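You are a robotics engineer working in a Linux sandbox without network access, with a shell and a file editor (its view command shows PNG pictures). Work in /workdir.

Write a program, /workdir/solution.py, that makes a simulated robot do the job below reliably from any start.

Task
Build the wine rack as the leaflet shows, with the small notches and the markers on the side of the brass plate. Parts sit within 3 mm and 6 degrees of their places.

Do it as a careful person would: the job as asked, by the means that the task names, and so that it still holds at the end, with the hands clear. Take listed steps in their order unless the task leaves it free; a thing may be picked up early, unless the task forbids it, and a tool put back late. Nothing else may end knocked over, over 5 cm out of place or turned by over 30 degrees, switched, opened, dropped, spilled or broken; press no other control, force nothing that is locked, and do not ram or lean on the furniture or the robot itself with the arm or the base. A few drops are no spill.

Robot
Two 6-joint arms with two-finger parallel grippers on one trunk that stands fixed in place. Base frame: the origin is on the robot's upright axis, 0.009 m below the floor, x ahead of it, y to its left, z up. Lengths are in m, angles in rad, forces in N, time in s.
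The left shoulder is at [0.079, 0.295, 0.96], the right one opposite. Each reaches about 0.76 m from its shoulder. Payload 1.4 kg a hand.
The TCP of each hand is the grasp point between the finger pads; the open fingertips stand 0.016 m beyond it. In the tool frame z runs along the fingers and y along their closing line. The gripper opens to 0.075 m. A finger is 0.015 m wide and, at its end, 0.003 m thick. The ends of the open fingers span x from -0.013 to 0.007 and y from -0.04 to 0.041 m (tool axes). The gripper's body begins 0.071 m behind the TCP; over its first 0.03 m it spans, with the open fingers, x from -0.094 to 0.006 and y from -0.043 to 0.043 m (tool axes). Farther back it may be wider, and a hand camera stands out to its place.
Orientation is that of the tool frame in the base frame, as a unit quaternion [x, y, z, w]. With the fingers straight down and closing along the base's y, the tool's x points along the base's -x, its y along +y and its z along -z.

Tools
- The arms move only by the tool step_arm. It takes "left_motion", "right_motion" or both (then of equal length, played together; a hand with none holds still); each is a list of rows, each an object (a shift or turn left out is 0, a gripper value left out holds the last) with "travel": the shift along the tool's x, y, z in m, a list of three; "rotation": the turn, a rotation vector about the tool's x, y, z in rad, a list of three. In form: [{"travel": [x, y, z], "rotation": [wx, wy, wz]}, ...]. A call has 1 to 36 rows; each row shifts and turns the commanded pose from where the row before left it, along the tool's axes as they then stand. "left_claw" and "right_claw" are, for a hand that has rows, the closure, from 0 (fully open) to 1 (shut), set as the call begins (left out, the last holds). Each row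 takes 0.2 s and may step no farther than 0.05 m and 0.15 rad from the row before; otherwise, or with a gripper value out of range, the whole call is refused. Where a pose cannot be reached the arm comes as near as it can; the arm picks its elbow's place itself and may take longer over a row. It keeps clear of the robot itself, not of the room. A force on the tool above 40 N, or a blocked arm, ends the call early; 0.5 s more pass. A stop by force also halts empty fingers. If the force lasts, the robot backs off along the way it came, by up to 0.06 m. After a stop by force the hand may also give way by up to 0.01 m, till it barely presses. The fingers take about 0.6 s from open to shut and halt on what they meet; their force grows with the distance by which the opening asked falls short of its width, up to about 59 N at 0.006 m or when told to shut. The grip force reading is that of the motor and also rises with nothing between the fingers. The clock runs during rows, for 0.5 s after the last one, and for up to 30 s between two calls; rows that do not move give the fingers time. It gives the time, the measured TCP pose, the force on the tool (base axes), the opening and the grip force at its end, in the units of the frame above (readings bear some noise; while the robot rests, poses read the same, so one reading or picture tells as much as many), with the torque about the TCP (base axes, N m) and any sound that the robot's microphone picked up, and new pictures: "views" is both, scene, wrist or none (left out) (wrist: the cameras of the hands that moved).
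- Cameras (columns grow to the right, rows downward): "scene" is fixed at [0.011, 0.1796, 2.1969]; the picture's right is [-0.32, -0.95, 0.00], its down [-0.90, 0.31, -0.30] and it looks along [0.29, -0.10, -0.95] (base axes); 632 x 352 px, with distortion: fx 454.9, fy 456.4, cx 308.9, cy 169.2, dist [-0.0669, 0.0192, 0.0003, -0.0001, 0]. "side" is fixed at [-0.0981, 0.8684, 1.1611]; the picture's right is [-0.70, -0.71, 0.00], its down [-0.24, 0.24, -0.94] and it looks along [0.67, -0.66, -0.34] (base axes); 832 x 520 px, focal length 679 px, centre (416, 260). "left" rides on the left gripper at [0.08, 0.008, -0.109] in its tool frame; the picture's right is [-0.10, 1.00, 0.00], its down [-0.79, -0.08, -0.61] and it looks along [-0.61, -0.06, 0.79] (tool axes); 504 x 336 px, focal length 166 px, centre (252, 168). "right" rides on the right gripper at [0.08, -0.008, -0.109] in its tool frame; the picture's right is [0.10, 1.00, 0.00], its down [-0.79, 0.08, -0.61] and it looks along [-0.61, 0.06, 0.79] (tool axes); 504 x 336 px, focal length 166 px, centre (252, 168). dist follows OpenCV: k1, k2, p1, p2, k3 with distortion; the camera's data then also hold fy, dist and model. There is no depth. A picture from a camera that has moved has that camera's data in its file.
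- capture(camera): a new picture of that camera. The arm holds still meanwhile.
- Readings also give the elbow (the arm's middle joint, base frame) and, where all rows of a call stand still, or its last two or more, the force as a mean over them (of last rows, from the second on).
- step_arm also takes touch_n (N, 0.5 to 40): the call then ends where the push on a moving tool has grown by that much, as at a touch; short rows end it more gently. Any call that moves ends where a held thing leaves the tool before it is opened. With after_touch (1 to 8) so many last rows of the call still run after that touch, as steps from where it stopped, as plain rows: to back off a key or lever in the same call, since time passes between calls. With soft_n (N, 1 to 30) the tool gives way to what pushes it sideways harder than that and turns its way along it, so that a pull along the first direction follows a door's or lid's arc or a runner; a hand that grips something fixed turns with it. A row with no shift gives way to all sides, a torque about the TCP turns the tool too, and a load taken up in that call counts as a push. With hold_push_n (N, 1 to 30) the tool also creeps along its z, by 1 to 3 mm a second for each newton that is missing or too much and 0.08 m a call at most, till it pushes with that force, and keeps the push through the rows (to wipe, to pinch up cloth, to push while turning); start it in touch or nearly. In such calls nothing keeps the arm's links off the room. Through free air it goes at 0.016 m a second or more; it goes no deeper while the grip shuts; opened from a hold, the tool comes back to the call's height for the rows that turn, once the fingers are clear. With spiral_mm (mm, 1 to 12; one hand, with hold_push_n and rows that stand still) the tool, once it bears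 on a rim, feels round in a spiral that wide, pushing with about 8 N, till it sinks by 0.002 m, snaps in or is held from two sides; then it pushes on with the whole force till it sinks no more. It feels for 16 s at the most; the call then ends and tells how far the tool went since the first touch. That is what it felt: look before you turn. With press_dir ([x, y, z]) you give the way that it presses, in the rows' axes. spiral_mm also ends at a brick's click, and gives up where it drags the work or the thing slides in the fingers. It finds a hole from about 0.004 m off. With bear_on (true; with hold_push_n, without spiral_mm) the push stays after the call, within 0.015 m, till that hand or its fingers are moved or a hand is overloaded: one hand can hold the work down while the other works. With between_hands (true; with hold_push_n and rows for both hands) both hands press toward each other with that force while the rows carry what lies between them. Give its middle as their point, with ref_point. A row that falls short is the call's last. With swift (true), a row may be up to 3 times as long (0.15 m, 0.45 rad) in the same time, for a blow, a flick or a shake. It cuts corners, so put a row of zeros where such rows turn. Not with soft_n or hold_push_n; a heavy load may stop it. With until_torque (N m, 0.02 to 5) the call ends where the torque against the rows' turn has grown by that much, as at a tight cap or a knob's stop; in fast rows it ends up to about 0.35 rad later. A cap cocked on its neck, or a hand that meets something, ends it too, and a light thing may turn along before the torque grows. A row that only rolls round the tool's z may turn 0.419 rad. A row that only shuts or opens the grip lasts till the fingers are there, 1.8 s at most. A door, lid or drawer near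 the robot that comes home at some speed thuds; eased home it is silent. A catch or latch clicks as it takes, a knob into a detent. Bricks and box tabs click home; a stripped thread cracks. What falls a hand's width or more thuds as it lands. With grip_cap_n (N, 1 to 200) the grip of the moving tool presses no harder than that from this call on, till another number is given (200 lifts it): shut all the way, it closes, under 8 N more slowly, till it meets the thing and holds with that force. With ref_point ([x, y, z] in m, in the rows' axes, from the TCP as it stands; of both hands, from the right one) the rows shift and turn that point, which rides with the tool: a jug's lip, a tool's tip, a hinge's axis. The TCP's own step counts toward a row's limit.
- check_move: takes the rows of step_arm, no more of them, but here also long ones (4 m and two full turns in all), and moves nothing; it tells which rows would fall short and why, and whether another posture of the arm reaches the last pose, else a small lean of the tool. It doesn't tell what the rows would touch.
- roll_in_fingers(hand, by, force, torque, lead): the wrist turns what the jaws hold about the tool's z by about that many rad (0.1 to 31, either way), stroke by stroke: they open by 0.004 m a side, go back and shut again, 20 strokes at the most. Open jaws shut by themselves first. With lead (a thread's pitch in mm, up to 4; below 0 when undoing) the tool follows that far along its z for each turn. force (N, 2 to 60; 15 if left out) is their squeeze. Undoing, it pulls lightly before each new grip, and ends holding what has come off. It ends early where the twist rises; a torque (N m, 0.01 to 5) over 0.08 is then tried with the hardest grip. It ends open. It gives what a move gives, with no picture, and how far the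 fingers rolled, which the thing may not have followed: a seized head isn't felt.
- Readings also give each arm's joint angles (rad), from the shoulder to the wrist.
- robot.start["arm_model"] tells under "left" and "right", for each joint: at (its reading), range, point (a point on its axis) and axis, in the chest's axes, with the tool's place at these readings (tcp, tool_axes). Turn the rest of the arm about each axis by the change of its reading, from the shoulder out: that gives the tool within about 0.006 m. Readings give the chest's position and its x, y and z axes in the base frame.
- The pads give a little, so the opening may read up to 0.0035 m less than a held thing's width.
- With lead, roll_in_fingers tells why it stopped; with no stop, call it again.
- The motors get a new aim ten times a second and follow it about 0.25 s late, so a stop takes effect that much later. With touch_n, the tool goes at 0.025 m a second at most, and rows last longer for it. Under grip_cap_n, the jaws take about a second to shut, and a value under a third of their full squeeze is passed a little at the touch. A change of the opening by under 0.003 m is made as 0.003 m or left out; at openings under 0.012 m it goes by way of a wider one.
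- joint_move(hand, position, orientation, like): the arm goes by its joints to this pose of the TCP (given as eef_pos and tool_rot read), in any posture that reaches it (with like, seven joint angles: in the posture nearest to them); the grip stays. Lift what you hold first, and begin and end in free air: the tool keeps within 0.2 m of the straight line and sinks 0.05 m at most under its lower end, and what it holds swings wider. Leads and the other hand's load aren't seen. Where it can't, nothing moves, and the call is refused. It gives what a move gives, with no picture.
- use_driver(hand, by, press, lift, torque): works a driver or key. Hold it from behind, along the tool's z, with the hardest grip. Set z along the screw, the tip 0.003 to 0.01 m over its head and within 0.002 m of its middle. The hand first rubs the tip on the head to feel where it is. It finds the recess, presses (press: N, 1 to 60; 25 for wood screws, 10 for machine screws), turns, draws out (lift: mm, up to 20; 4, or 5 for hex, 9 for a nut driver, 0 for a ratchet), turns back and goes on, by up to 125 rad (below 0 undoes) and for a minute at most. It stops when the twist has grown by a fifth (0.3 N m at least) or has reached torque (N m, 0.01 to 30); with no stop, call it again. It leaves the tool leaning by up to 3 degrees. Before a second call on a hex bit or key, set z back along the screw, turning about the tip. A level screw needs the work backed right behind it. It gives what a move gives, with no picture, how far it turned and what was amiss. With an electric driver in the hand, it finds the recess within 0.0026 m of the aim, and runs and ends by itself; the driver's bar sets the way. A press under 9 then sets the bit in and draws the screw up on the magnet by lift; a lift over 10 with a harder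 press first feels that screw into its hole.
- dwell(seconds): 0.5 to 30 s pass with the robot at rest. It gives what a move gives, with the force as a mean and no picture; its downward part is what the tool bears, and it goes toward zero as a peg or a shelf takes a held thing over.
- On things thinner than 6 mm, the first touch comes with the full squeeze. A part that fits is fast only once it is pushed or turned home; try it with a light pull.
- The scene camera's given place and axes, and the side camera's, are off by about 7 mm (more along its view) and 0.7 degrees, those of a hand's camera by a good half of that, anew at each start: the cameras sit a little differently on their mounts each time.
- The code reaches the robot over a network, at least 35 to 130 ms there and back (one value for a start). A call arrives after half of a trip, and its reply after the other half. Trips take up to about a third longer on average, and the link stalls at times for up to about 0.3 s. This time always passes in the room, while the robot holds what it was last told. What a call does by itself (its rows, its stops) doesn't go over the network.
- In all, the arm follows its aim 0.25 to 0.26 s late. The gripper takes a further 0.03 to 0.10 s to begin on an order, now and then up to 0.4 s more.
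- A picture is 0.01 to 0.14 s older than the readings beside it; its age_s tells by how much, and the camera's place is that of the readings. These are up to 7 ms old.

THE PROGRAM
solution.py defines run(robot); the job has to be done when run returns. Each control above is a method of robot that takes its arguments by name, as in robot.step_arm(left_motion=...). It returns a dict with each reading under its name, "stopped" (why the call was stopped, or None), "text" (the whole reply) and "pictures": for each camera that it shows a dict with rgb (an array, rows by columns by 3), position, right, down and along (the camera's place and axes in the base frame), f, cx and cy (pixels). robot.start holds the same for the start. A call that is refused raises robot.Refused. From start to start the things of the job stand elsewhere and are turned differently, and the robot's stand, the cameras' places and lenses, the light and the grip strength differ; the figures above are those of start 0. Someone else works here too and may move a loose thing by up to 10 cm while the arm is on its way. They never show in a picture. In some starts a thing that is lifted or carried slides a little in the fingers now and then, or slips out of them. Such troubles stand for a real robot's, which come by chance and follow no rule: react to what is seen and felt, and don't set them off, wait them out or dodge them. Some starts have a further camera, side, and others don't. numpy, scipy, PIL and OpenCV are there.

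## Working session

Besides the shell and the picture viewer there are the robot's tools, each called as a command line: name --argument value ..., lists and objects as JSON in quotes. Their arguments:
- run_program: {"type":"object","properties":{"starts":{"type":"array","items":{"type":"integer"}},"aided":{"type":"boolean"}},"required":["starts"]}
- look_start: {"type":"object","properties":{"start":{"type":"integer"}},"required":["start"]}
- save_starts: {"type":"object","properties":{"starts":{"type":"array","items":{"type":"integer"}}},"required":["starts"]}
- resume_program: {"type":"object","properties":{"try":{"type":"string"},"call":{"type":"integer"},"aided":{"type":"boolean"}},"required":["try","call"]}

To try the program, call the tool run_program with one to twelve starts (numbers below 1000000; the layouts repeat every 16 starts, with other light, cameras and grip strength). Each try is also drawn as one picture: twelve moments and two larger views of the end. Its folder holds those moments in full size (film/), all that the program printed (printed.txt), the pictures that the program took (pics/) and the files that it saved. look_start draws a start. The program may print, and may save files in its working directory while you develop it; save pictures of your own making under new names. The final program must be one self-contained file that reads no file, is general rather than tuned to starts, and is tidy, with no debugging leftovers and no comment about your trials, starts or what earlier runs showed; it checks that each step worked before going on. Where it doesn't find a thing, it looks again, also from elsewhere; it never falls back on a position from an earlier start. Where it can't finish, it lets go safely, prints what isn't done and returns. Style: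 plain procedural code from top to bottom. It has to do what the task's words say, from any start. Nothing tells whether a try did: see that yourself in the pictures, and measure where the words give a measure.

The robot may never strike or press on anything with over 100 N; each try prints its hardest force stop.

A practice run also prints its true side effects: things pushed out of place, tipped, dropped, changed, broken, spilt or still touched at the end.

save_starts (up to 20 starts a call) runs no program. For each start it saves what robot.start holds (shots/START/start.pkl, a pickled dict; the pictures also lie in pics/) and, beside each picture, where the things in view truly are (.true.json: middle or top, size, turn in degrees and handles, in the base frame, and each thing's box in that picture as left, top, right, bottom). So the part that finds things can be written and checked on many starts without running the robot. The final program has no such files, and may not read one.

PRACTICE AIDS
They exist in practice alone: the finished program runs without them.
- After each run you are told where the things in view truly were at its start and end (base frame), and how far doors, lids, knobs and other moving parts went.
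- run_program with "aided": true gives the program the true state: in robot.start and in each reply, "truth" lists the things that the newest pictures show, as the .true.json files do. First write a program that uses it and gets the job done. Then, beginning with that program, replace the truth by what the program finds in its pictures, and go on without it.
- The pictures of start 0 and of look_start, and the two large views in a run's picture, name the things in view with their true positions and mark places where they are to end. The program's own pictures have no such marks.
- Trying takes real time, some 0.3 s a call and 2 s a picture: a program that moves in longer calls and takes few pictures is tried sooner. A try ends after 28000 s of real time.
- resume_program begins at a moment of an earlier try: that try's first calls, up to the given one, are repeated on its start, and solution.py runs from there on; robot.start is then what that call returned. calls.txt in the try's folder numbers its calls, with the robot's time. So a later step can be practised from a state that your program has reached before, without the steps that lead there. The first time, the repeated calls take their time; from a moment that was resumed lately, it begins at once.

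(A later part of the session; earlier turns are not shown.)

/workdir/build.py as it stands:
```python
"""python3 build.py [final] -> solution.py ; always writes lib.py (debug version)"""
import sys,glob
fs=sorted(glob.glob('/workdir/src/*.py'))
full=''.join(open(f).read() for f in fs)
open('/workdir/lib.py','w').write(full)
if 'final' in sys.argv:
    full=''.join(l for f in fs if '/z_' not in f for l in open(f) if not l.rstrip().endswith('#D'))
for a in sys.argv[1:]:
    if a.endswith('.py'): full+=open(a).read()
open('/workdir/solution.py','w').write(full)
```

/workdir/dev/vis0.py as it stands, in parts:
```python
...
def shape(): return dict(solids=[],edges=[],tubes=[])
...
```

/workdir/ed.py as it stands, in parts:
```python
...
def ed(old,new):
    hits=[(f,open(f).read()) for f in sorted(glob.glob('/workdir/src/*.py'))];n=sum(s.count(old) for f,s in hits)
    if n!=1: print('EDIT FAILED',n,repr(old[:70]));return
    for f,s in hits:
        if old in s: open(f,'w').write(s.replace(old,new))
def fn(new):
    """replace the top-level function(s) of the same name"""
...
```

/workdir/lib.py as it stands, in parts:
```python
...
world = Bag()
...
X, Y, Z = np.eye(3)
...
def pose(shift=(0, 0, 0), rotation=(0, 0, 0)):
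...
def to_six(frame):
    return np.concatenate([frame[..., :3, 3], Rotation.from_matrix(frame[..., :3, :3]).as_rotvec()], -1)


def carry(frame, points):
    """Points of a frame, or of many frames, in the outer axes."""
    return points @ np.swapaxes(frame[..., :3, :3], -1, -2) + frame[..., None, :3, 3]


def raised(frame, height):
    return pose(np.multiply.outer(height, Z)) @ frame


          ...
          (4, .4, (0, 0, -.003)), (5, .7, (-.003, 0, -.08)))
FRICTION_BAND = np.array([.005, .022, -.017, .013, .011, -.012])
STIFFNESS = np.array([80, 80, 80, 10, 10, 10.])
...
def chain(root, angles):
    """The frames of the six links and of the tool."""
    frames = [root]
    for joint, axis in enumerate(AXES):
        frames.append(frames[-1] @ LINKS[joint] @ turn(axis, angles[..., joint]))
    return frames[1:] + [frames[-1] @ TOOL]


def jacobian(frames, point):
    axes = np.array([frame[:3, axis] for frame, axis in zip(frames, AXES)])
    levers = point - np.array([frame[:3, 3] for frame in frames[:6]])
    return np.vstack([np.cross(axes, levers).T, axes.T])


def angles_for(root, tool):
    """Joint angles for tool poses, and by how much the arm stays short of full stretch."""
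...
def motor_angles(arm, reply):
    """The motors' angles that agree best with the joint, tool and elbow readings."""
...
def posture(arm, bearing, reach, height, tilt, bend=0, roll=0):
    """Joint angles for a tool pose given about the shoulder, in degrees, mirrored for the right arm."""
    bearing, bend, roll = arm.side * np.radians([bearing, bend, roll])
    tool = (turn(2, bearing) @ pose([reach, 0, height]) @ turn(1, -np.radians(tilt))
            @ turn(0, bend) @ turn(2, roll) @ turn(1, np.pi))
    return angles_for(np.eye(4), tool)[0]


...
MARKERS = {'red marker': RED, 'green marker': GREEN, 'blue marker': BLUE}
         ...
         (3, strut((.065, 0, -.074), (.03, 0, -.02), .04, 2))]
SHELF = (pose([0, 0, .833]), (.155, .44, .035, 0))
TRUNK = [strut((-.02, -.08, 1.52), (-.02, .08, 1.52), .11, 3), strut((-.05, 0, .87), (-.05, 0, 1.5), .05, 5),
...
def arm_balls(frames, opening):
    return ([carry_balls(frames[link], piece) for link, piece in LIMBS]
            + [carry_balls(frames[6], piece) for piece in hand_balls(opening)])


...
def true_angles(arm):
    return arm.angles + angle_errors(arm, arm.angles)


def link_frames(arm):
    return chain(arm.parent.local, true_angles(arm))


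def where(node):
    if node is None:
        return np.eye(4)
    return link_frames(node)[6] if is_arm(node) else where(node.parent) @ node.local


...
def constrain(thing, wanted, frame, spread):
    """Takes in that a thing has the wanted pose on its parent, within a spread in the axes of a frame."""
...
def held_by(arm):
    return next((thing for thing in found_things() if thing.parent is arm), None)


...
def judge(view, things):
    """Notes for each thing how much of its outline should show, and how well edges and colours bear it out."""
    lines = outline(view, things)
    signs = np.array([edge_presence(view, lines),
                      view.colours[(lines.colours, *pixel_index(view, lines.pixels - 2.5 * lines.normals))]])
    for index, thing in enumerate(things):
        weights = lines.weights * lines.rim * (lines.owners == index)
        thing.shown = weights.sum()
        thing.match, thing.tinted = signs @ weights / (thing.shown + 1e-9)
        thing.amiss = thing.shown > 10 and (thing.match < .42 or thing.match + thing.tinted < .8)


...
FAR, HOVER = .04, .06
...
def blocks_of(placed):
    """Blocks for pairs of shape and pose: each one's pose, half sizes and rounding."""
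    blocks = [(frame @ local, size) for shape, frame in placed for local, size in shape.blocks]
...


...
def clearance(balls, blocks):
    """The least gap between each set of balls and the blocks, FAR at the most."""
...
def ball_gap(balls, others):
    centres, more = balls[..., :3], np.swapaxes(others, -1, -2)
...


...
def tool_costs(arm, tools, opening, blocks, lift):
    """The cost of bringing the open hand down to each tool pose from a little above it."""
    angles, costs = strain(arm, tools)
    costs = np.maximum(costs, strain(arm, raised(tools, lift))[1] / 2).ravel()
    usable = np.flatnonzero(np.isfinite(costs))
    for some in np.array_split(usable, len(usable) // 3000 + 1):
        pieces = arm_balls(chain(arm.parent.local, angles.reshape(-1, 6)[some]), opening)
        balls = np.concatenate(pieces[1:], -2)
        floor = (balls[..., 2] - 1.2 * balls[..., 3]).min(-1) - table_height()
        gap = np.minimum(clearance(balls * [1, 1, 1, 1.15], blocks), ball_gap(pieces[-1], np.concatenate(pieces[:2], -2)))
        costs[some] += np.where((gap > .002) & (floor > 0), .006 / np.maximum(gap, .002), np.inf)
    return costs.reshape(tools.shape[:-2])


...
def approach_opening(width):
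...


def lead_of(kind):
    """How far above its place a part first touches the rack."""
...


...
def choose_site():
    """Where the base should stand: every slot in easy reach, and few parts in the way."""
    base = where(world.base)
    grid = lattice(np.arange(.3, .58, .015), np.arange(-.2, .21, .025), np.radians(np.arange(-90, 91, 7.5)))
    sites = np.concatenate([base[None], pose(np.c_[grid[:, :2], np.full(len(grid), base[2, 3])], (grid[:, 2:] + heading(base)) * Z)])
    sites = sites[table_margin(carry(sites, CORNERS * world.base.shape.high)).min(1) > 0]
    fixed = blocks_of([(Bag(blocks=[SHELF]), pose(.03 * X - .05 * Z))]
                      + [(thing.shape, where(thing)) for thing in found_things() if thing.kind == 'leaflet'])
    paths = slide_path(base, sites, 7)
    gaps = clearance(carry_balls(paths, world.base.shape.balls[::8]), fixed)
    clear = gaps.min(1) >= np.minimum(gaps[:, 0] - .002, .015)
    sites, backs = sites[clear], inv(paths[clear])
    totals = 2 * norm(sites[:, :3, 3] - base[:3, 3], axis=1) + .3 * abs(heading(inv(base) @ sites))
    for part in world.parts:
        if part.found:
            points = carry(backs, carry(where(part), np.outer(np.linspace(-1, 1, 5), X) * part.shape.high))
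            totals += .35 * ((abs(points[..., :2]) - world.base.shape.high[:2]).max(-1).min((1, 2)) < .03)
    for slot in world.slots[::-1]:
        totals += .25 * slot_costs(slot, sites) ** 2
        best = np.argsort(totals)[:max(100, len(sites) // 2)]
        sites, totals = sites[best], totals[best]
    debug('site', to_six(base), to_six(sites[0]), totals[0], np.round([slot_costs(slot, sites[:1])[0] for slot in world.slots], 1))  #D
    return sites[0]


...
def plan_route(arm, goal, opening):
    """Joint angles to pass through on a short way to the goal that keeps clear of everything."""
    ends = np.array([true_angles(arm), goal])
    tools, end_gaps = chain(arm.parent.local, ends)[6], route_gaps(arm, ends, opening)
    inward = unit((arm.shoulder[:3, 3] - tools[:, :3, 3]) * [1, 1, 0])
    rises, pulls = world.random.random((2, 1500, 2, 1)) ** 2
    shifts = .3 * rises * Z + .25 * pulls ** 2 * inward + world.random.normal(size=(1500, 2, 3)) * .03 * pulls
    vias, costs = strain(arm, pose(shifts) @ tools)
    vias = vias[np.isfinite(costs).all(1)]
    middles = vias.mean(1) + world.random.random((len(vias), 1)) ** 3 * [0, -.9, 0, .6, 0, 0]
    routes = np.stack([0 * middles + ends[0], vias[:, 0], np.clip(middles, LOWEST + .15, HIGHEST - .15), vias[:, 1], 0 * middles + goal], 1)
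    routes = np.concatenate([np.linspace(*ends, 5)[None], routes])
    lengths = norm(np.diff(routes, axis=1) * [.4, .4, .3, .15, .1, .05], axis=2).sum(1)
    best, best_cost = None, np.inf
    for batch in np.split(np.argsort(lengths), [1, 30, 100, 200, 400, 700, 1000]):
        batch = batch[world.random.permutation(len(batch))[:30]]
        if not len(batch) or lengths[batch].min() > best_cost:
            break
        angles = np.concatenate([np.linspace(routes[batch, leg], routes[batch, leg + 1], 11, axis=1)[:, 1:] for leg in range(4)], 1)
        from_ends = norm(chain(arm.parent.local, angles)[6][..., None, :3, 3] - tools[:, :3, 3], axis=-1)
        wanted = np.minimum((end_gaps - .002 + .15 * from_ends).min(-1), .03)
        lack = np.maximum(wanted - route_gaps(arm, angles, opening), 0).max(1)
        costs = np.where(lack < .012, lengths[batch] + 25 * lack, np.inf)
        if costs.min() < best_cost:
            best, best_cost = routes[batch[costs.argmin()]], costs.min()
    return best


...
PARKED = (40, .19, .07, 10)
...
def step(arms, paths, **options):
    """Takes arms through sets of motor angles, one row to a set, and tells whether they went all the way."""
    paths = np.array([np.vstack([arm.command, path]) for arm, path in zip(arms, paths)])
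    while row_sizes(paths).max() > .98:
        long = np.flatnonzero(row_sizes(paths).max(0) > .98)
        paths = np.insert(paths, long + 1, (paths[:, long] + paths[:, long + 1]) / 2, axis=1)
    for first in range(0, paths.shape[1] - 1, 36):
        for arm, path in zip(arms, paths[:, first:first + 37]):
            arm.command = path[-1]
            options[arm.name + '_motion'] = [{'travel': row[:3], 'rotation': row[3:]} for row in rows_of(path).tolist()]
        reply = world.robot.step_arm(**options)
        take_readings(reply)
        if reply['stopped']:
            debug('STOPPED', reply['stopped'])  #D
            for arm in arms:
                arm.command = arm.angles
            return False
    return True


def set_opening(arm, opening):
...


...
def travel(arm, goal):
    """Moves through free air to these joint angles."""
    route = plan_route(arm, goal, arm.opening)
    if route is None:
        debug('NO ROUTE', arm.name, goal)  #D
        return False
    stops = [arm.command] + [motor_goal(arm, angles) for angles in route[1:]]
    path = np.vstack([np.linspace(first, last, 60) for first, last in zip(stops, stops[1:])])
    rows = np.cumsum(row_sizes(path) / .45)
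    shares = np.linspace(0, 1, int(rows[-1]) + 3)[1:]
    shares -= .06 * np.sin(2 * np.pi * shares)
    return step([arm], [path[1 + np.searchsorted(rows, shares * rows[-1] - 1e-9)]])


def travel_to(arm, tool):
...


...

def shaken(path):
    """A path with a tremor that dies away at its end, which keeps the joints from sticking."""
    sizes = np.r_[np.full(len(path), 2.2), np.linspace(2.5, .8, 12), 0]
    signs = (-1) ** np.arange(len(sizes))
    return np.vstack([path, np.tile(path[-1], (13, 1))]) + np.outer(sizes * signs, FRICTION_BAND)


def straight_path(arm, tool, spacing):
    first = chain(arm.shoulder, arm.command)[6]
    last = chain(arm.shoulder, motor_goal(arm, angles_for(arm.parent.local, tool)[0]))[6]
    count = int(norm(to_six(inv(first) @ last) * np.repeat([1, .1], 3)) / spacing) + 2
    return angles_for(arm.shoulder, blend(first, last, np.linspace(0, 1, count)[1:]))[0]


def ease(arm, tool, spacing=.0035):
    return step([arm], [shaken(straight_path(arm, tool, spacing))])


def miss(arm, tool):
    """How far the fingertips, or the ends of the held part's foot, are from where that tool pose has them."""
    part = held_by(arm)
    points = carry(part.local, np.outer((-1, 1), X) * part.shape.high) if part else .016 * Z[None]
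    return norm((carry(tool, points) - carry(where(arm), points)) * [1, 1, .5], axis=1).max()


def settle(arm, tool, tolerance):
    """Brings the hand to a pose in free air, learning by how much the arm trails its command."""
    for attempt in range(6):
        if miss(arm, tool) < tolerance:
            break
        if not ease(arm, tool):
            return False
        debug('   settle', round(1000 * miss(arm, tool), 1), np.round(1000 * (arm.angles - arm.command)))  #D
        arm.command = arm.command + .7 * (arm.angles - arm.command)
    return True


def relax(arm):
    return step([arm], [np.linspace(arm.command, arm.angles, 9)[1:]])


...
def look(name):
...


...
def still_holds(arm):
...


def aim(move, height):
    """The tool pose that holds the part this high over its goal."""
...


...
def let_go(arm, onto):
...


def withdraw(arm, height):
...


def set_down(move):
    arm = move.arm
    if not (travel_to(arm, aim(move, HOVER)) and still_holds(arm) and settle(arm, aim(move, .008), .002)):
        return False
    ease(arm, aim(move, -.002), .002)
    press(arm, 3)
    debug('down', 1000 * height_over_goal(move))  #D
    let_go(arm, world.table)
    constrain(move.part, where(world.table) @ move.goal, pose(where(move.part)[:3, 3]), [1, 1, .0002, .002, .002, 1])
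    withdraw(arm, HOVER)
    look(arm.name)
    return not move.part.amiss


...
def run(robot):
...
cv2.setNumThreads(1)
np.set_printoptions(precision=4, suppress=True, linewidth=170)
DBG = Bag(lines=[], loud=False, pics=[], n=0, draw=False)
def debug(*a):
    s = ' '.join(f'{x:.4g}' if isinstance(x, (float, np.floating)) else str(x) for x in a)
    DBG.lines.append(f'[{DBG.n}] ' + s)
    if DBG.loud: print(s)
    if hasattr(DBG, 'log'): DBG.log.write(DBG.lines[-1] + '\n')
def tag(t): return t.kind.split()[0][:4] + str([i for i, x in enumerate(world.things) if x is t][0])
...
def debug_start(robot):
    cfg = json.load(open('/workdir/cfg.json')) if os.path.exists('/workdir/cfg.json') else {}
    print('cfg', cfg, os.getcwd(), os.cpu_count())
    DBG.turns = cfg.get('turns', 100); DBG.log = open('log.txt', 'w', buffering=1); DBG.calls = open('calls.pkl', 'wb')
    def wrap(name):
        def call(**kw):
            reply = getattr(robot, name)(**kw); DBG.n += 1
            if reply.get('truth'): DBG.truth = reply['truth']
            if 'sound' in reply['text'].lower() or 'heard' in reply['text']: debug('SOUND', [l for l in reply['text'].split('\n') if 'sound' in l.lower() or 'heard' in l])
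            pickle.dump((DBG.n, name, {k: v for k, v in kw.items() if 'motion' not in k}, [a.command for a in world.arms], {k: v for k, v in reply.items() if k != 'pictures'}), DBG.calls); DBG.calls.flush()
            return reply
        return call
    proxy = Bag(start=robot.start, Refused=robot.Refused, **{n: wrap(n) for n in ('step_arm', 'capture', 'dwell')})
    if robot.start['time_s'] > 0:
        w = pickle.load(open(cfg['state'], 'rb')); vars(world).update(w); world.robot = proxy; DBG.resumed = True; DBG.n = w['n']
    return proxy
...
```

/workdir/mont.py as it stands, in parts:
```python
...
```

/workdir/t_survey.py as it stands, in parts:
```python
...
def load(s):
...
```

```bash
cd /workdir && cat > st.py <<'EOF'
import os;os.environ['OMP_NUM_THREADS']=os.environ['OPENBLAS_NUM_THREADS']='1'
import sys,glob,time
import lib
from lib import *
from mont import mont
def state(run,n):
    vars(world).clear();vars(world).update(pickle.load(open(glob.glob(f'runs/{run}/state{n:04d}.pkl')[0],'rb')))
def shot(run,n):
    w,cam,im,f,c=pickle.load(open(glob.glob(f'runs/{run}/look{n:04d}.pkl')[0],'rb'));vars(world).clear();vars(world).update(w);im=im.astype(np.float32)
    return Bag(camera=cam,frame=where(cam),image=im,light=(im/100)**2.2,focal=f,centre=c,size=np.array(im.shape[1::-1]),colours=None)
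def calls(run):
    f=open(glob.glob(f'runs/{run}/calls.pkl')[0],'rb');C={}
    while 1:
        try:c=pickle.load(f);C[c[0]]=c
        except EOFError:return C
EOF
python3 build.py; python3 - <<'EOF'
from st import *
state('013_start16',182);a=world.arms[1];p=world.things[15]
r=plan_route(a,posture(a,*PARKED),a.opening);Q=np.vstack([np.linspace(x,y,8) for x,y in zip(r,r[1:])])
P=arm_balls(chain(a.parent.local,Q),a.opening);b=blocks_of([(p.shape,where(p))])
print(np.round(clearance(np.concatenate(P,-2),b)*1000),np.round(clearance(P[-1],b)*1000))
C=calls('013_start16');print(C[183][4]['text'][-300:])
EOF
```

```text
[40. 40. 40. 40. 40. 40. 40. 40. 40. 14. 25. 40. 40. 40. 40. 40. 40. 40. 40. 40. 40. 40. 40. 40. 40. 40. 40. 40. 40. 40. 40. 40.] [40. 40. 40. 40. 40. 40. 40. 40. 40. 40. 40. 40. 40. 40. 40. 40. 40. 40. 40. 40. 40. 40. 40. 40. 40. 40. 40. 40. 40. 40. 40. 40.]
52
right_finger_force: 0.0
right_joint angles: [-0.681, -0.312, 0.0, 2.026, 1.26, 1.618, 0.044]
right_elbow: [0.0121, -0.2611, 1.2109]
right joints allow a turn about the tool's z of: [2.269, -2.269]
chest position: [-0.0, 0.0001, 0.96]
chest axes: [[1.0, 0.0, 0.0], [0.0, 1.0, 0.0], [0.0, 0.0, 1.0]]
```

```bash
cd /workdir && python3 - <<'EOF'
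from st import *
state('013_start16',182);C=calls('013_start16')
k=0
for n in sorted(C):
    if C[n][1]=='dwell' and C[n-1][1]=='step_arm' and n>3:
        for i,a in enumerate(world.arms):
            d=C[n-1][3][i]-C[n-2][3][i]
            if norm(d)>.7 and k<14:
                k+=1;t0=[C[j][4]['time_s'] for j in range(1,n-1) if 'time_s' in C[j][4]][-1]
                q1,q2=motor_angles(a,C[n-1][4]),motor_angles(a,C[n][4]);print(n,round(C[n-1][4]['time_s']-t0,1),d.round(2),((q1-C[n][3][i])*1000).round(),((q2-C[n][3][i])*1000).round())
EOF
```

```text
12 5.2 [-0.15 -0.06  0.18  0.41 -0.15 -1.25] [  5.  13.  -8. -10.  16.  15.] [ 5. 13. -8. -8. 17.  8.]
15 3.0 [-0.58  0.06 -0.13 -0.37  0.17  1.02] [  2. -12.  14.  18. -14. -19.] [  2. -12.  15.  10. -11.  -7.]
18 3.1 [-0.3  -0.07  0.15  0.38  0.27  0.91] [  2.  19. -14. -12. -14. -20.] [  2.  19. -14.  -5. -11.  -9.]
28 5.3 [ 0.15 -0.06  0.18  0.41  0.15  1.25] [ -5.  18.  -8. -14.  -9. -22.] [ -5.  17.  -7. -13.  -7. -14.]
31 3.1 [ 0.58  0.06 -0.13 -0.37 -0.17 -1.02] [ -5. -20.  26.  13.  14.  23.] [ -5. -20.  26.  11.  11.  14.]
34 3.1 [ 0.3  -0.07  0.15  0.38 -0.27 -0.91] [ -1.  22. -13. -14.  13.  21.] [ -1.  22. -13. -10.  10.   9.]
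40 6.8 [-0.94  0.65  0.16 -0.7  -0.25 -1.06] [  4. -14. -13.  10.  14.  17.] [  4. -13. -13.   7.  11.  10.]
51 5.5 [ 0.73  0.02 -0.01 -0.13  0.15  0.7 ] [ -7. -13.   9.  11. -18.  -9.] [ -7. -13.   9.   9. -18.  -5.]
64 7.2 [-1.12  0.06 -0.01  0.21  0.09 -0.87] [ 11. -13.   1.  -4.  -5.   5.] [ 11. -13.   1.  -4.  -5.   3.]
78 6.0 [ 0.64  0.2  -0.04 -0.12  0.    0.9 ] [-14. -12. -11.  15.   6.  -5.] [-14. -12. -11.   7.   6.  -5.]
92 6.4 [-1.52 -0.1   0.16 -0.32  0.34 -0.23] [  8. -23.  -3.   6.  -8.   7.] [  8. -22.  -4.   1.  -4.   7.]
105 4.8 [ 0.71 -0.34  0.48  0.03  0.07  0.44] [ -3. -14.  -6.  13. -15. -11.] [ -4. -14.  -7.   6. -15. -11.]
118 7.4 [-0.85  0.36 -0.5  -0.2  -0.37 -1.26] [ 10. -21. -10.  23.  14.   5.] [ 10. -21. -10.  13.  14.   1.]
138 7.8 [ 1.11  0.18 -0.32  0.29  0.24  1.02] [ -6. -16.  24.  -3. -16.  -9.] [ -7. -16.  21.  -3. -15.  -9.]
```

```bash
cd /workdir
python3 - <<'EOF'
from ed import *
ed("FRICTION_BAND = np.array([.005, .022, -.017, .013, .011, -.012])","FRICTION_BAND = np.array([.006, .018, .014, .009, .011, .009])\nTREMOR = np.array([.0185, .054, -.042, .034, .038, -.036])")
ed("""    return step([arm], [path[1 + np.searchsorted(rows, shares * rows[-1] - 1e-9)]])""",
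"""    path = path[1 + np.searchsorted(rows, shares * rows[-1] - 1e-9)]
    speeds = np.diff(np.vstack([arm.command, path]), axis=0)
    leads = FRICTION_BAND * np.tanh(speeds / .005) + speeds * np.repeat([0, .6], 3)
    return step([arm], [np.vstack([path + leads, path[-1]])])""")
fn('''def shaken(path):
    """A path with a tremor that dies away at its end, which keeps the joints from sticking."""
    sizes = np.r_[np.full(len(path), .85), np.linspace(1, .42, 6), 0]
    return np.vstack([path, np.tile(path[-1], (7, 1))]) + np.outer(sizes * (-1) ** np.arange(len(sizes))[::-1], TREMOR)


def ease(arm, tool, spacing=.005):
    return step([arm], [shaken(straight_path(arm, tool, spacing))])


def miss(arm, tool, reached):
    """How far apart two tool poses have the fingertips, or the ends of the held part's foot."""
    part = held_by(arm)
    points = carry(part.local, np.outer((-.9, .9), X) * part.shape.high) if part else .016 * Z[None]
    return norm((carry(tool, points) - carry(reached, points)) * [1, 1, .4], axis=-1).max(-1)


def settle(arm, tool, is_close):
    """Brings the hand to a pose in free air, learning by how much the arm trails its command."""
    for attempt in range(12):
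        if is_close(1 + attempt / 10):
            break
        if not ease(arm, tool):
            return False
        debug('   settle', round(1000 * miss(arm, tool, where(arm)), 1), np.round(1000 * (arm.angles - arm.command)))  #D
        arm.command = arm.command + (arm.angles - arm.command) * max(1 / (1.3 + attempt), .25)
        if miss(arm, tool, where(arm)) > .015:
            return False
    return True


def settle_at(arm, tool, tolerance):
    return settle(arm, tool, lambda leeway: miss(arm, tool, where(arm)) < leeway * tolerance)


def relax(arm):
    return step([arm], [np.linspace(arm.command, arm.angles, 5)[1:]])


def press(arm, force):
    """Bears straight down with about that force, by leading each soft joint by its share of the torque."""
    frames = link_frames(arm)
    lead = -force * jacobian(frames, frames[6][:3, 3])[2] / STIFFNESS
    return step([arm], [shaken(np.linspace(arm.command, arm.command + lead, 6)[1:])]) and relax(arm)


def reach_for(arm, thing, grip, width):
    """Lowers the open fingers round a thing, looking on the way, and shuts them. Tells whether they hold it."""
    planned = where(thing) @ grip
    set_opening(arm, approach_opening(width))
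    if not travel_to(arm, raised(planned, HOVER)):
        return False
    for height, tolerance in ((.03, .005), (0, .0025)):
        look(arm.name)
        tool = where(thing) @ grip
        if thing.amiss or miss(arm, planned, tool) > .012 or not settle_at(arm, raised(tool, height), tolerance):
            return False
    set_opening(arm, 0)
    debug('grip', tag(thing), arm.opening)  #D
    return -.004 < arm.opening - width < .002


def height_over_goal(move):
    ends = np.outer((-.9, .9), X) * move.part.shape.high
    return (carry(where(move.part), ends) - carry(where(move.onto) @ move.goal, ends))[:, 2].max()


def line_up(arm, tool, tolerance):
    """Holds the part a little higher, where a nod of the shoulder alone brings the tool to this pose."""
    angles = angles_for(arm.parent.local, tool)[0]
    nod = np.eye(6)[1] / norm((tool - arm.shoulder)[:2, 3])

    def is_close(leeway):
        arc = chain(arm.parent.local, true_angles(arm) + np.outer(np.arange(.001, .012, .0003), nod))[6]
        return miss(arm, tool, arc).min() < leeway * tolerance

    return settle(arm, chain(arm.parent.local, angles - .0065 * nod)[6], is_close)


def nod_down(arm, depth):
    """Lowers the hand by the shoulder alone, while friction keeps the other joints exactly as they are."""
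    nod = np.eye(6)[1] * (depth / norm((where(arm) - arm.shoulder)[:2, 3]) + FRICTION_BAND[1] + arm.angles[1] - arm.command[1])
    return step([arm], [arm.command + np.outer(np.linspace(.4, 1, 6), nod)])


def mount(move):
    arm, part, lead = move.arm, move.part, lead_of(move.part.kind)
    if not (travel_to(arm, aim(move, lead + .025)) and still_holds(arm)):
        return False
    for attempt in range(5):
        if not (line_up(arm, aim(move, lead - .0007), .004) and still_holds(arm)):
            return False
        line_up(arm, aim(move, lead - .0007), .001)
        debug('above', 1000 * to_six(inv(where(move.onto) @ move.goal) @ where(part)))  #D
        nod_down(arm, height_over_goal(move) - lead + .004)
        debug('nodded', 1000 * to_six(inv(where(move.onto) @ move.goal) @ where(part)))  #D
        ease(arm, aim(move, lead - .008), .003)
        debug('eased', 1000 * to_six(inv(where(move.onto) @ move.goal) @ where(part)))  #D
        if height_over_goal(move) < lead - .0035 or part.kind in MARKERS:
            break
    for force in (3, 6, 9, 12, 15, 18, 22, 26):
        ease(arm, aim(move, max(height_over_goal(move) - .01, 0)), .003)
        debug('eased', 1000 * to_six(inv(where(move.onto) @ move.goal) @ where(part)))  #D
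        press(arm, force)
        look(arm.name)
        debug('pressed', force, 1000 * to_six(inv(where(move.onto) @ move.goal) @ where(part)))  #D
        if height_over_goal(move) < .0015:
            break
    let_go(arm, world.base)
    part.slot = move.slot
    if part.kind not in MARKERS:
        constrain(part, where(world.base) @ move.goal, where(part), [.0004, .0004, .0003, .004, .004, .004])
    withdraw(arm, lead + .025)
    look(arm.name)
    debug('MOUNTED', tag(part), 1000 * to_six(inv(move.goal) @ part.local), part.match)  #D
    return not part.amiss
''')
ed("settle(arm, aim(move, .008), .002)","settle_at(arm, aim(move, .008), .005)")
ed("thing.shown > 10 and (thing.match < .42 or thing.match + thing.tinted < .8)","thing.shown > 10 and thing.match + .4 * thing.tinted < .66")
ed("routes[batch, leg + 1], 11, axis=1)","routes[batch, leg + 1], 15, axis=1)")
ed("np.minimum((end_gaps - .002 + .15 * from_ends).min(-1), .03)","np.minimum((end_gaps - .002 + .25 * from_ends).min(-1), .035)")
ed("costs = np.where(lack < .012, lengths[batch] + 25 * lack, np.inf)","costs = np.where(lack < .018, lengths[batch] + 15 * lack + 3000 * lack ** 2, np.inf)")
ed("precision=4, suppress=True","precision=3, suppress=True")
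ed("    s = ' '.join(f'{x:.4g}' if isinstance(x, (float, np.floating)) else str(x) for x in a)","    s = ' '.join(f'{x:.4g}' if isinstance(x, (float, np.floating)) else str(x.round(1) if a[0] in ('above', 'nodded', 'eased', 'pressed', 'MOUNTED') and isinstance(x, np.ndarray) else x) for x in a)")
EOF
python3 build.py; python3 t_dry.py 16 21;  echo '{"turns": 5, "state": "/workdir/runs/013_start16/state0234.pkl"}' > cfg.json
```

```text
added settle_at
added line_up
added nod_down
16 8s vacant 0 {'MOVE': 25, ' table ': 6, 'SLIDE': 1, 'NO ROUTE': 0, 'TOO LONG': 12, 'EXC': 0}
21 8s vacant 0 {'MOVE': 23, ' table ': 4, 'SLIDE': 1, 'NO ROUTE': 0, 'TOO LONG': 11, 'EXC': 0}
```

resume_program --try "013_start16" --call 234 --aided true

```text
start 16: the program ran to its end; ended at 642 s after 6 calls; force stops 0; side effects: none; picture: runs/015_start16/film.png
truly, at the start (base frame, m): wine rack base middle [0.563, 0.139, 0.748], turned -81.0 degrees; bottle rail middle [0.493, 0.308, 0.757], turned 9.0 degrees; neck rail middle [0.577, -0.042, 0.757], turned 6.0 degrees; red wine marker middle [0.33, 0.141, 0.745], turned -107.0 degrees; rack post middle [0.374, 0.216, 0.766], turned -124.0 degrees; rack post middle [0.275, 0.529, 0.766], turned 115.0 degrees; rack post middle [0.344, 0.552, 0.766], turned -137.0 degrees; rack post middle [0.301, 0.462, 0.766], turned 34.0 degrees; bottle rail middle [0.443, 0.347, 0.757], turned 10.0 degrees; neck rail middle [0.584, -0.105, 0.757], turned 4.0 degrees; green wine marker middle [0.401, 0.146, 0.745], turned -153.0 degrees; rack post middle [0.375, -0.069, 0.766], turned -14.0 degrees; rack post middle [0.521, -0.278, 0.766], turned -45.0 degrees; rack post middle [0.382, -0.213, 0.766], turned 139.0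 degrees; rack post middle [0.692, -0.238, 0.766], turned -66.0 degrees; bottle rail middle [0.462, 0.429, 0.757], turned 24.0 degrees
truly, at the end (base frame, m): wine rack base middle [0.407, 0.116, 0.748], turned -85.0 degrees; bottle rail middle [0.493, 0.308, 0.757], turned 9.0 degrees; neck rail middle [0.577, -0.042, 0.757], turned 6.0 degrees; red wine marker middle [0.261, 0.598, 0.745], turned 125.0 degrees; rack post middle [0.359, 0.465, 0.766], turned -42.0 degrees; rack post middle [0.275, 0.529, 0.766], turned 115.0 degrees; rack post middle [0.344, 0.552, 0.766], turned -137.0 degrees; rack post middle [0.301, 0.462, 0.766], turned 34.0 degrees; bottle rail middle [0.443, 0.347, 0.757], turned 10.0 degrees; neck rail middle [0.584, -0.105, 0.757], turned 4.0 degrees; green wine marker middle [0.288, 0.387, 0.745], turned -89.0 degrees; rack post middle [0.39, -0.102, 0.742], turned 29.0 degrees; rack post middle [0.521, -0.278, 0.766], turned -45.0 degrees; rack post middle [0.382, -0.213, 0.766], turned 139.0 degrees; rack post middle [0.692, -0.238, 0.766], turned -66.0 degrees; bottle rail middle [0.486, 0.123, 0.779], turned -85.0 degrees
cfg {'turns': 5, 'state': '/workdir/runs/013_start16/state0234.pkl'} /workdir/runs/015_start16 2
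```

```bash
cd /workdir; cat runs/015_start16/log.txt | cut -c1-170; python3 - <<'EOF'
from st import *
state('013_start16',234);C=calls('015_start16')
for n,c in C.items():
    if c[1]=='step_arm': print(n,c[2],[((motor_angles(a,c[4])-c[3][i])*1000).round() for i,a in enumerate(world.arms)])
EOF
```

```text
[234] STATE real 596s cpu 1s
[234] MOVE neck2 right slot 1.324 [0.322 0.112 0.751]
[240]    settle 17.1 [  5.  79.  29. -97.  -6.  -4.]
[240] STATE real 612s cpu 1s
235 {} [array([ 14.,  -4.,   6., -13., -25., -18.]), array([  17.,  -24.,  178., -149.,  -18.,  -21.])]
236 {'right_claw': 0.44000000000000006} [array([ 14.,  -4.,   6., -13., -25., -18.]), array([  16.,  -24.,  178., -149.,  -18.,  -20.])]
237 {} [array([ 14.,  -4.,   6., -13., -25., -18.]), array([   4.,   58.,   54., -104.,    4.,    7.])]
240 {} [array([ 14.,  -4.,   7., -13., -25., -18.]), array([  5.,  79.,  29., -97.,  -6.,  -4.])]
```

```bash
cd /workdir && python3 - <<'EOF'
from st import *
state('013_start16',234);C=calls('013_start16')
for n,c in C.items():
    if c[1]=='step_arm' and (168<n<187 or n>230): print(n,c[4]['time_s'],c[2],[((motor_angles(a,c[4])-c[3][i])*1000).round() for i,a in enumerate(world.arms)],c[4]['right_contact_force'],c[3][1])
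print(C[183][4]['text'][:300])
state('013_start16',182);a=world.arms[1]
print(plan_route(a,posture(a,*PARKED),a.opening))
print(set(l.split(':')[0] for c in C.values() for l in c[4]['text'].split('\n')))
EOF
python3 -c "
import pickle
s=pickle.load(open('/workdir/shots/0/start.pkl','rb'));m=s['arm_model']
for k in m: print(k,[(j['at'],j['range']) for j in m[k]['joints']] if 'joints' in m[k] else m[k])"
```

```text
169 443.9 {'right_claw': 1.0} [array([-1., -0.,  1., -2.,  4., -2.]), array([-1.,  2.,  1., -1., -6.,  1.])] [-1.2, -1.4, 0.5] [ 0.763  0.845  0.227 -1.936 -0.495 -0.404]
170 451.6 {} [array([  5.,  34., -25., -53.,  44., -10.]), array([ 6., 27., -4.,  6., 40., -9.])] [2.1, 4.1, -0.5] [ 0.918  0.622  0.634 -2.087 -0.648 -0.511]
171 459.4 {} [array([  6.,  -5., -13., -64.,  33.,   3.]), array([  2.,   4.,  -6., -12., -10.,   3.])] [1.1, -0.2, 1.0] [ 1.079  0.579  0.77  -2.054 -0.725 -0.677]
172 464.6 {} [array([  7.,  -9., -23., -95.,  52.,   6.]), array([  4.,  -1.,  -7.,  -7., -13.,  -2.])] [0.0, 1.3, 3.1] [ 1.077  0.575  0.776 -2.042 -0.715 -0.68 ]
173 466.8 {} [array([  1.,   0.,   0., -10.,   3.,   3.]), array([  4.,  -1.,  -7.,  -7., -13.,  -2.])] [0.6, 1.4, 1.0] [ 1.077  0.575  0.776 -2.042 -0.715 -0.68 ]
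174 468.9 {} [array([  1.,   0.,   0., -10.,   3.,   3.]), array([ 1., -0., -1.,  2., -1.,  0.])] [-0.8, -1.6, -0.8] [ 1.081  0.574  0.769 -2.049 -0.728 -0.683]
175 470.3 {'left_claw': 0.5333333333333332} [array([-0.,  0., -0., -9.,  3.,  3.]), array([-1.,  0., -1.,  2., -1., -2.])] [-0.2, 0.7, 0.4] [ 1.081  0.574  0.769 -2.049 -0.728 -0.683]
176 476.9 {} [array([ 1.,  7., -0., -5., -0., -3.]), array([-1., -0., -1.,  2., -1., -2.])] [-0.9, -0.1, 1.2] [ 1.081  0.574  0.769 -2.049 -0.728 -0.683]
179 479.8 {'right_claw': 0.5333333333333332} [array([ 1.,  6., -0., -5., -0., -3.]), array([-0., -0., -1.,  3., -1., -2.])] [0.3, -1.0, 0.1] [ 1.081  0.574  0.769 -2.049 -0.728 -0.683]
180 481.8 {} [array([ 1.,  6., -0., -5., -0., -3.]), array([   2.,  143.,   25., -160.,    0.,   -8.])] [0.4, -1.3, -1.3] [ 1.077  0.355  0.743 -1.805 -0.727 -0.68 ]
183 490.1 {} [array([ 1.,  7., -0., -5., -0., -3.]), array([  16.,  -19.,  178., -151.,  -19.,  -21.])] [2.7, -1.2, -1.6] [-0.696 -0.294  0.278 -0.16  -0.028 -0.023]
184 491.4 {'left_claw': 0.44000000000000006} [array([ 1.,  7., -0., -5., -0., -4.]), array([  17.,  -24.,  178., -149.,  -18.,  -20.])] [2.1, -1.2, -0.9] [-0.696 -0.294  0.278 -0.16  -0.028 -0.023]
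185 494.6 {} [array([ -5., -14.,  13.,  14., -10.,  11.]), array([  17.,  -24.,  178., -148.,  -18.,  -21.])] [1.1, -1.2, -0.3] [-0.696 -0.294  0.278 -0.16  -0.028 -0.023]
231 615.9 {'left_claw': 0.44266666666666654} [array([ 0.,  1., -2., -0., -1.,  0.]), array([  17.,  -24.,  178., -148.,  -18.,  -21.])] [1.8, -0.2, 0.5] [-0.696 -0.294  0.278 -0.16  -0.028 -0.023]
232 621.4 {} [array([ 0.,  2.,  1., -4., -3., -3.]), array([  17.,  -24.,  178., -148.,  -18.,  -21.])] [1.8, -1.3, -0.4] [-0.696 -0.294  0.278 -0.16  -0.028 -0.023]
time_s: 490.1
left_eef_pos: [0.3153, 0.219, 0.8274]
left_tool_rot: [-0.197, 0.98, 0.01, -0.006]
left_contact_force: [0.6, -0.2, 0.4]
left_wrist_torque: [-0.05, -0.03, 0.01]
left_width: 0.0354
left_finger_force: 0.1
left_joint angles: [0.22, 0.309, 0.0, 2.112, 0.74, 1.585, 0.616]
left_elbow: [0.158, 
[[ 1.076  0.516  0.768 -1.973 -0.697 -0.664]
 [ 1.078  0.494  0.772 -1.952 -0.699 -0.666]
 [ 0.19  -0.275  0.521 -0.804 -0.349 -0.333]
 [-0.698 -0.279  0.27  -0.165 -0.    -0.   ]
 [-0.698 -0.281  0.278 -0.172  0.    -0.   ]]
{'right_width', 'left_wrist_torque', 'taken', 'left_finger_force', 'right_wrist_torque', 'right_joint angles', 'right_tool_rot', 'left_mean force', 'left_elbow', "right joints allow a turn about the tool's z of", 'chest position', 'right_finger_force', 'left_contact_force', 'time_s', 'right_eef_pos', 'left_width', 'right_elbow', 'chest axes', "left joints allow a turn about the tool's z of", 'right_mean force', 'left_eef_pos', 'right hand out of reach, approached as far as the arm can', 'left_tool_rot', 'left_joint angles', 'right_contact_force'}
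left {'at': [0.25744, 0.20385, 0.0, 1.64951, 1.29486, 1.5804, 0.25429], 'range': [[-2.58309, 3.01942], [-1.53589, 2.05949], [0.0, 0.0], [0.03491, 3.05433], [-1.53589, 1.53589], [0.03491, 3.10669], [-2.05949, 2.05949]], 'point': [[0.06, 0.3, -0.0409], [0.0793, 0.2949, 0.0], [0.0793, 0.2949, 0.0], [0.131, 0.2813, 0.2585], [0.3747, 0.2171, 0.2479], [0.4125, 0.2072, 0.1736], [0.3741, 0.2177, 0.1386]], 'axis': [[0.0, 0.0, -1.0], [0.2546, 0.967, 0.0], [0.0, 0.0, 0.0], [0.2546, 0.967, 0.0], [0.2546, 0.967, 0.0], [0.967, -0.2546, -0.0066], [0.0039, -0.011, 0.9999]], 'slides': [False, False, False, False, False, False, False], 'tcp': [0.3296, 0.2192, 0.0077], 'tool_axes': [[-1.0, 0.0032, 0.0039], [0.0033, 0.9999, 0.011], [-0.0039, 0.011, -0.9999]]}
right {'at': [-0.46967, 0.10385, 0.0, 1.775, 1.2699, 1.58005, -0.45675], 'range': [[-2.58309, 3.01942], [-1.53589, 2.05949], [0.0, 0.0], [0.03491, 3.05433], [-1.53589, 1.53589], [0.03491, 3.10669], [-2.05949, 2.05949]], 'point': [[0.06, -0.3, -0.0409], [0.0778, -0.309, 0.0], [0.0778, -0.309, 0.0], [0.1022, -0.3214, 0.2626], [0.3266, -0.4353, 0.2455], [0.3614, -0.453, 0.1712], [0.3258, -0.4353, 0.1362]], 'axis': [[0.0, 0.0, 1.0], [0.4526, 0.8917, 0.0], [0.0, 0.0, 0.0], [0.4526, 0.8917, 0.0], [0.4526, 0.8917, 0.0], [-0.8917, 0.4526, 0.0071], [-0.0105, -0.0051, -0.9999]], 'slides': [False, False, False, False, False, False, False], 'tcp': [0.2804, -0.4354, 0.0057], 'tool_axes': [[-0.9999, 0.0128, 0.0105], [0.0128, 0.9999, -0.0052], [-0.0105, -0.0051, -0.9999]]}
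```

```bash
cd /workdir && python3 - <<'EOF'
from st import *
state('013_start16',182);C=calls('013_start16');a=world.arms[1]
print([l for l in C[180][4]['text'].split('\n') if 'reach' in l],C[180][4]['stopped'])
for q in (motor_angles(a,C[179][4]),motor_angles(a,C[180][4])):
  P=arm_balls(chain(a.shoulder,q),.035);O=np.vstack(arm_balls(chain(world.arms[0].shoulder,world.arms[0].angles),.035))
  print([round(1000*float(clearance(p,blocks_of([(Bag(blocks=[SHELF]),np.eye(4))])))) for p in P],[round(1000*ball_gap(p,O)) for p in P],P[-1][-1])
print(a.local,to_six(a.parent.local), arm_balls(link_frames(a),.035)[-1][-1])
EOF
```

```text
["right hand out of reach, approached as far as the arm can: row 7 (row 7: the arm would meet the robot's body; short by 0.014 m and 0.035 rad)"] None
[40, 40, 40, 40, 40, 40, 40, 40, 27, 14] [336, 178, 88, 143, 135, 197, 191, 130, 145, 190] [ 0.175 -0.016  0.765  0.024]
[40, 40, 40, 40, 40, 40, 40, 40, 40, 0] [351, 180, 89, 139, 134, 195, 190, 130, 142, 182] [ 0.174 -0.017  0.785  0.024]
[[-0.003  0.01   0.001 -0.015  0.025  0.022]
 [ 0.     0.001  0.     0.005  0.005 -0.   ]
 [ 0.001 -0.    -0.001  0.001  0.002  0.001]] [ 0.054 -0.3    0.958 -0.001 -0.021 -0.   ] [ 0.17  -0.021  0.78   0.024]
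```

```bash
cd /workdir && python3 - <<'EOF'
from ed import *
ed("""        if reply['stopped']:
            debug('STOPPED', reply['stopped'])  #D""","""        if reply['stopped'] or 'out of reach' in reply['text']:
            debug('STOPPED', reply['stopped'], [line for line in reply['text'].split('\\n') if 'reach' in line])  #D""")
ed("""    return step([arm], [np.vstack([path + leads, path[-1]])])""","""    if step([arm], [np.vstack([path + leads, path[-1]])]) and abs(arm.angles - arm.command).max() < .08:
        return True
    debug('ASTRAY', arm.angles - arm.command)  #D
    arm.command = arm.angles
    return False""")
ed("        balls = np.concatenate(pieces[1:], -2)\n        floor","        balls = np.concatenate(pieces[1:] + [pieces[-1][:, -1:] + [0, 0, rise, 0] for rise in (lift / 2, lift)], -2)\n        floor")
ed("SHELF = (pose([0, 0, .833]), (.155, .44, .035, 0))","SHELF = (pose([0, 0, .778]), (.165, .45, .1, 0))")
ed("blocks_of([(Bag(blocks=[SHELF]), pose(.03 * X - .05 * Z))]","blocks_of([(Bag(blocks=[SHELF]), pose(.02 * X))]")
ed("DBG.resumed = True; DBG.n = w['n']","DBG.resumed = True; DBG.n = w['n']; exec(cfg.get('exec', ''))")
EOF
python3 build.py; echo '{"turns": 5, "state": "/workdir/runs/013_start16/state0234.pkl","exec":"world.arms[1].command=world.arms[1].angles;world.things[15].found=False"}' > cfg.json
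```

```text
(no output)
```

resume_program --try "013_start16" --call 234 --aided true

```text
start 16: the program ran to its end; ended at 1024 s after 202 calls; force stops 0; side effects: none; picture: runs/016_start16/film.png
truly, at the start (base frame, m): wine rack base middle [0.563, 0.139, 0.748], turned -81.0 degrees; bottle rail middle [0.493, 0.308, 0.757], turned 9.0 degrees; neck rail middle [0.577, -0.042, 0.757], turned 6.0 degrees; red wine marker middle [0.33, 0.141, 0.745], turned -107.0 degrees; rack post middle [0.374, 0.216, 0.766], turned -124.0 degrees; rack post middle [0.275, 0.529, 0.766], turned 115.0 degrees; rack post middle [0.344, 0.552, 0.766], turned -137.0 degrees; rack post middle [0.301, 0.462, 0.766], turned 34.0 degrees; bottle rail middle [0.443, 0.347, 0.757], turned 10.0 degrees; neck rail middle [0.584, -0.105, 0.757], turned 4.0 degrees; green wine marker middle [0.401, 0.146, 0.745], turned -153.0 degrees; rack post middle [0.375, -0.069, 0.766], turned -14.0 degrees; rack post middle [0.521, -0.278, 0.766], turned -45.0 degrees; rack post middle [0.382, -0.213, 0.766], turned 139.0 degrees; rack post middle [0.692, -0.238, 0.766], turned -66.0 degrees; bottle rail middle [0.462, 0.429, 0.757], turned 24.0 degrees
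truly, at the end (base frame, m): wine rack base middle [0.407, 0.116, 0.748], turned -85.0 degrees; bottle rail middle [0.493, 0.308, 0.757], turned 9.0 degrees; neck rail middle [0.577, -0.042, 0.757], turned 6.0 degrees; red wine marker middle [0.327, 0.11, 0.781], turned -85.0 degrees; rack post middle [0.478, 0.23, 0.828], turned -59.0 degrees; rack post middle [0.275, 0.529, 0.766], turned 115.0 degrees; rack post middle [0.344, 0.552, 0.766], turned -137.0 degrees; rack post middle [0.301, 0.462, 0.766], turned 34.0 degrees; bottle rail middle [0.443, 0.347, 0.757], turned 10.0 degrees; neck rail middle [0.584, -0.105, 0.757], turned 4.0 degrees; green wine marker middle [0.288, 0.387, 0.745], turned -89.0 degrees; rack post middle [0.39, -0.102, 0.742], turned 29.0 degrees; rack post middle [0.495, 0.015, 0.828], turned -14.0 degrees; rack post middle [0.337, 0.001, 0.828], turned -134.0 degrees; rack post middle [0.692, -0.238, 0.766], turned -66.0 degrees; bottle rail middle [0.486, 0.123, 0.779], turned -85.0 degrees
cfg {'turns': 5, 'state': '/workdir/runs/013_start16/state0234.pkl', 'exec': 'world.arms[1].command=world.arms[1].angles;world.things[15].found=False'} /workdir/runs/016_start16 2
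```

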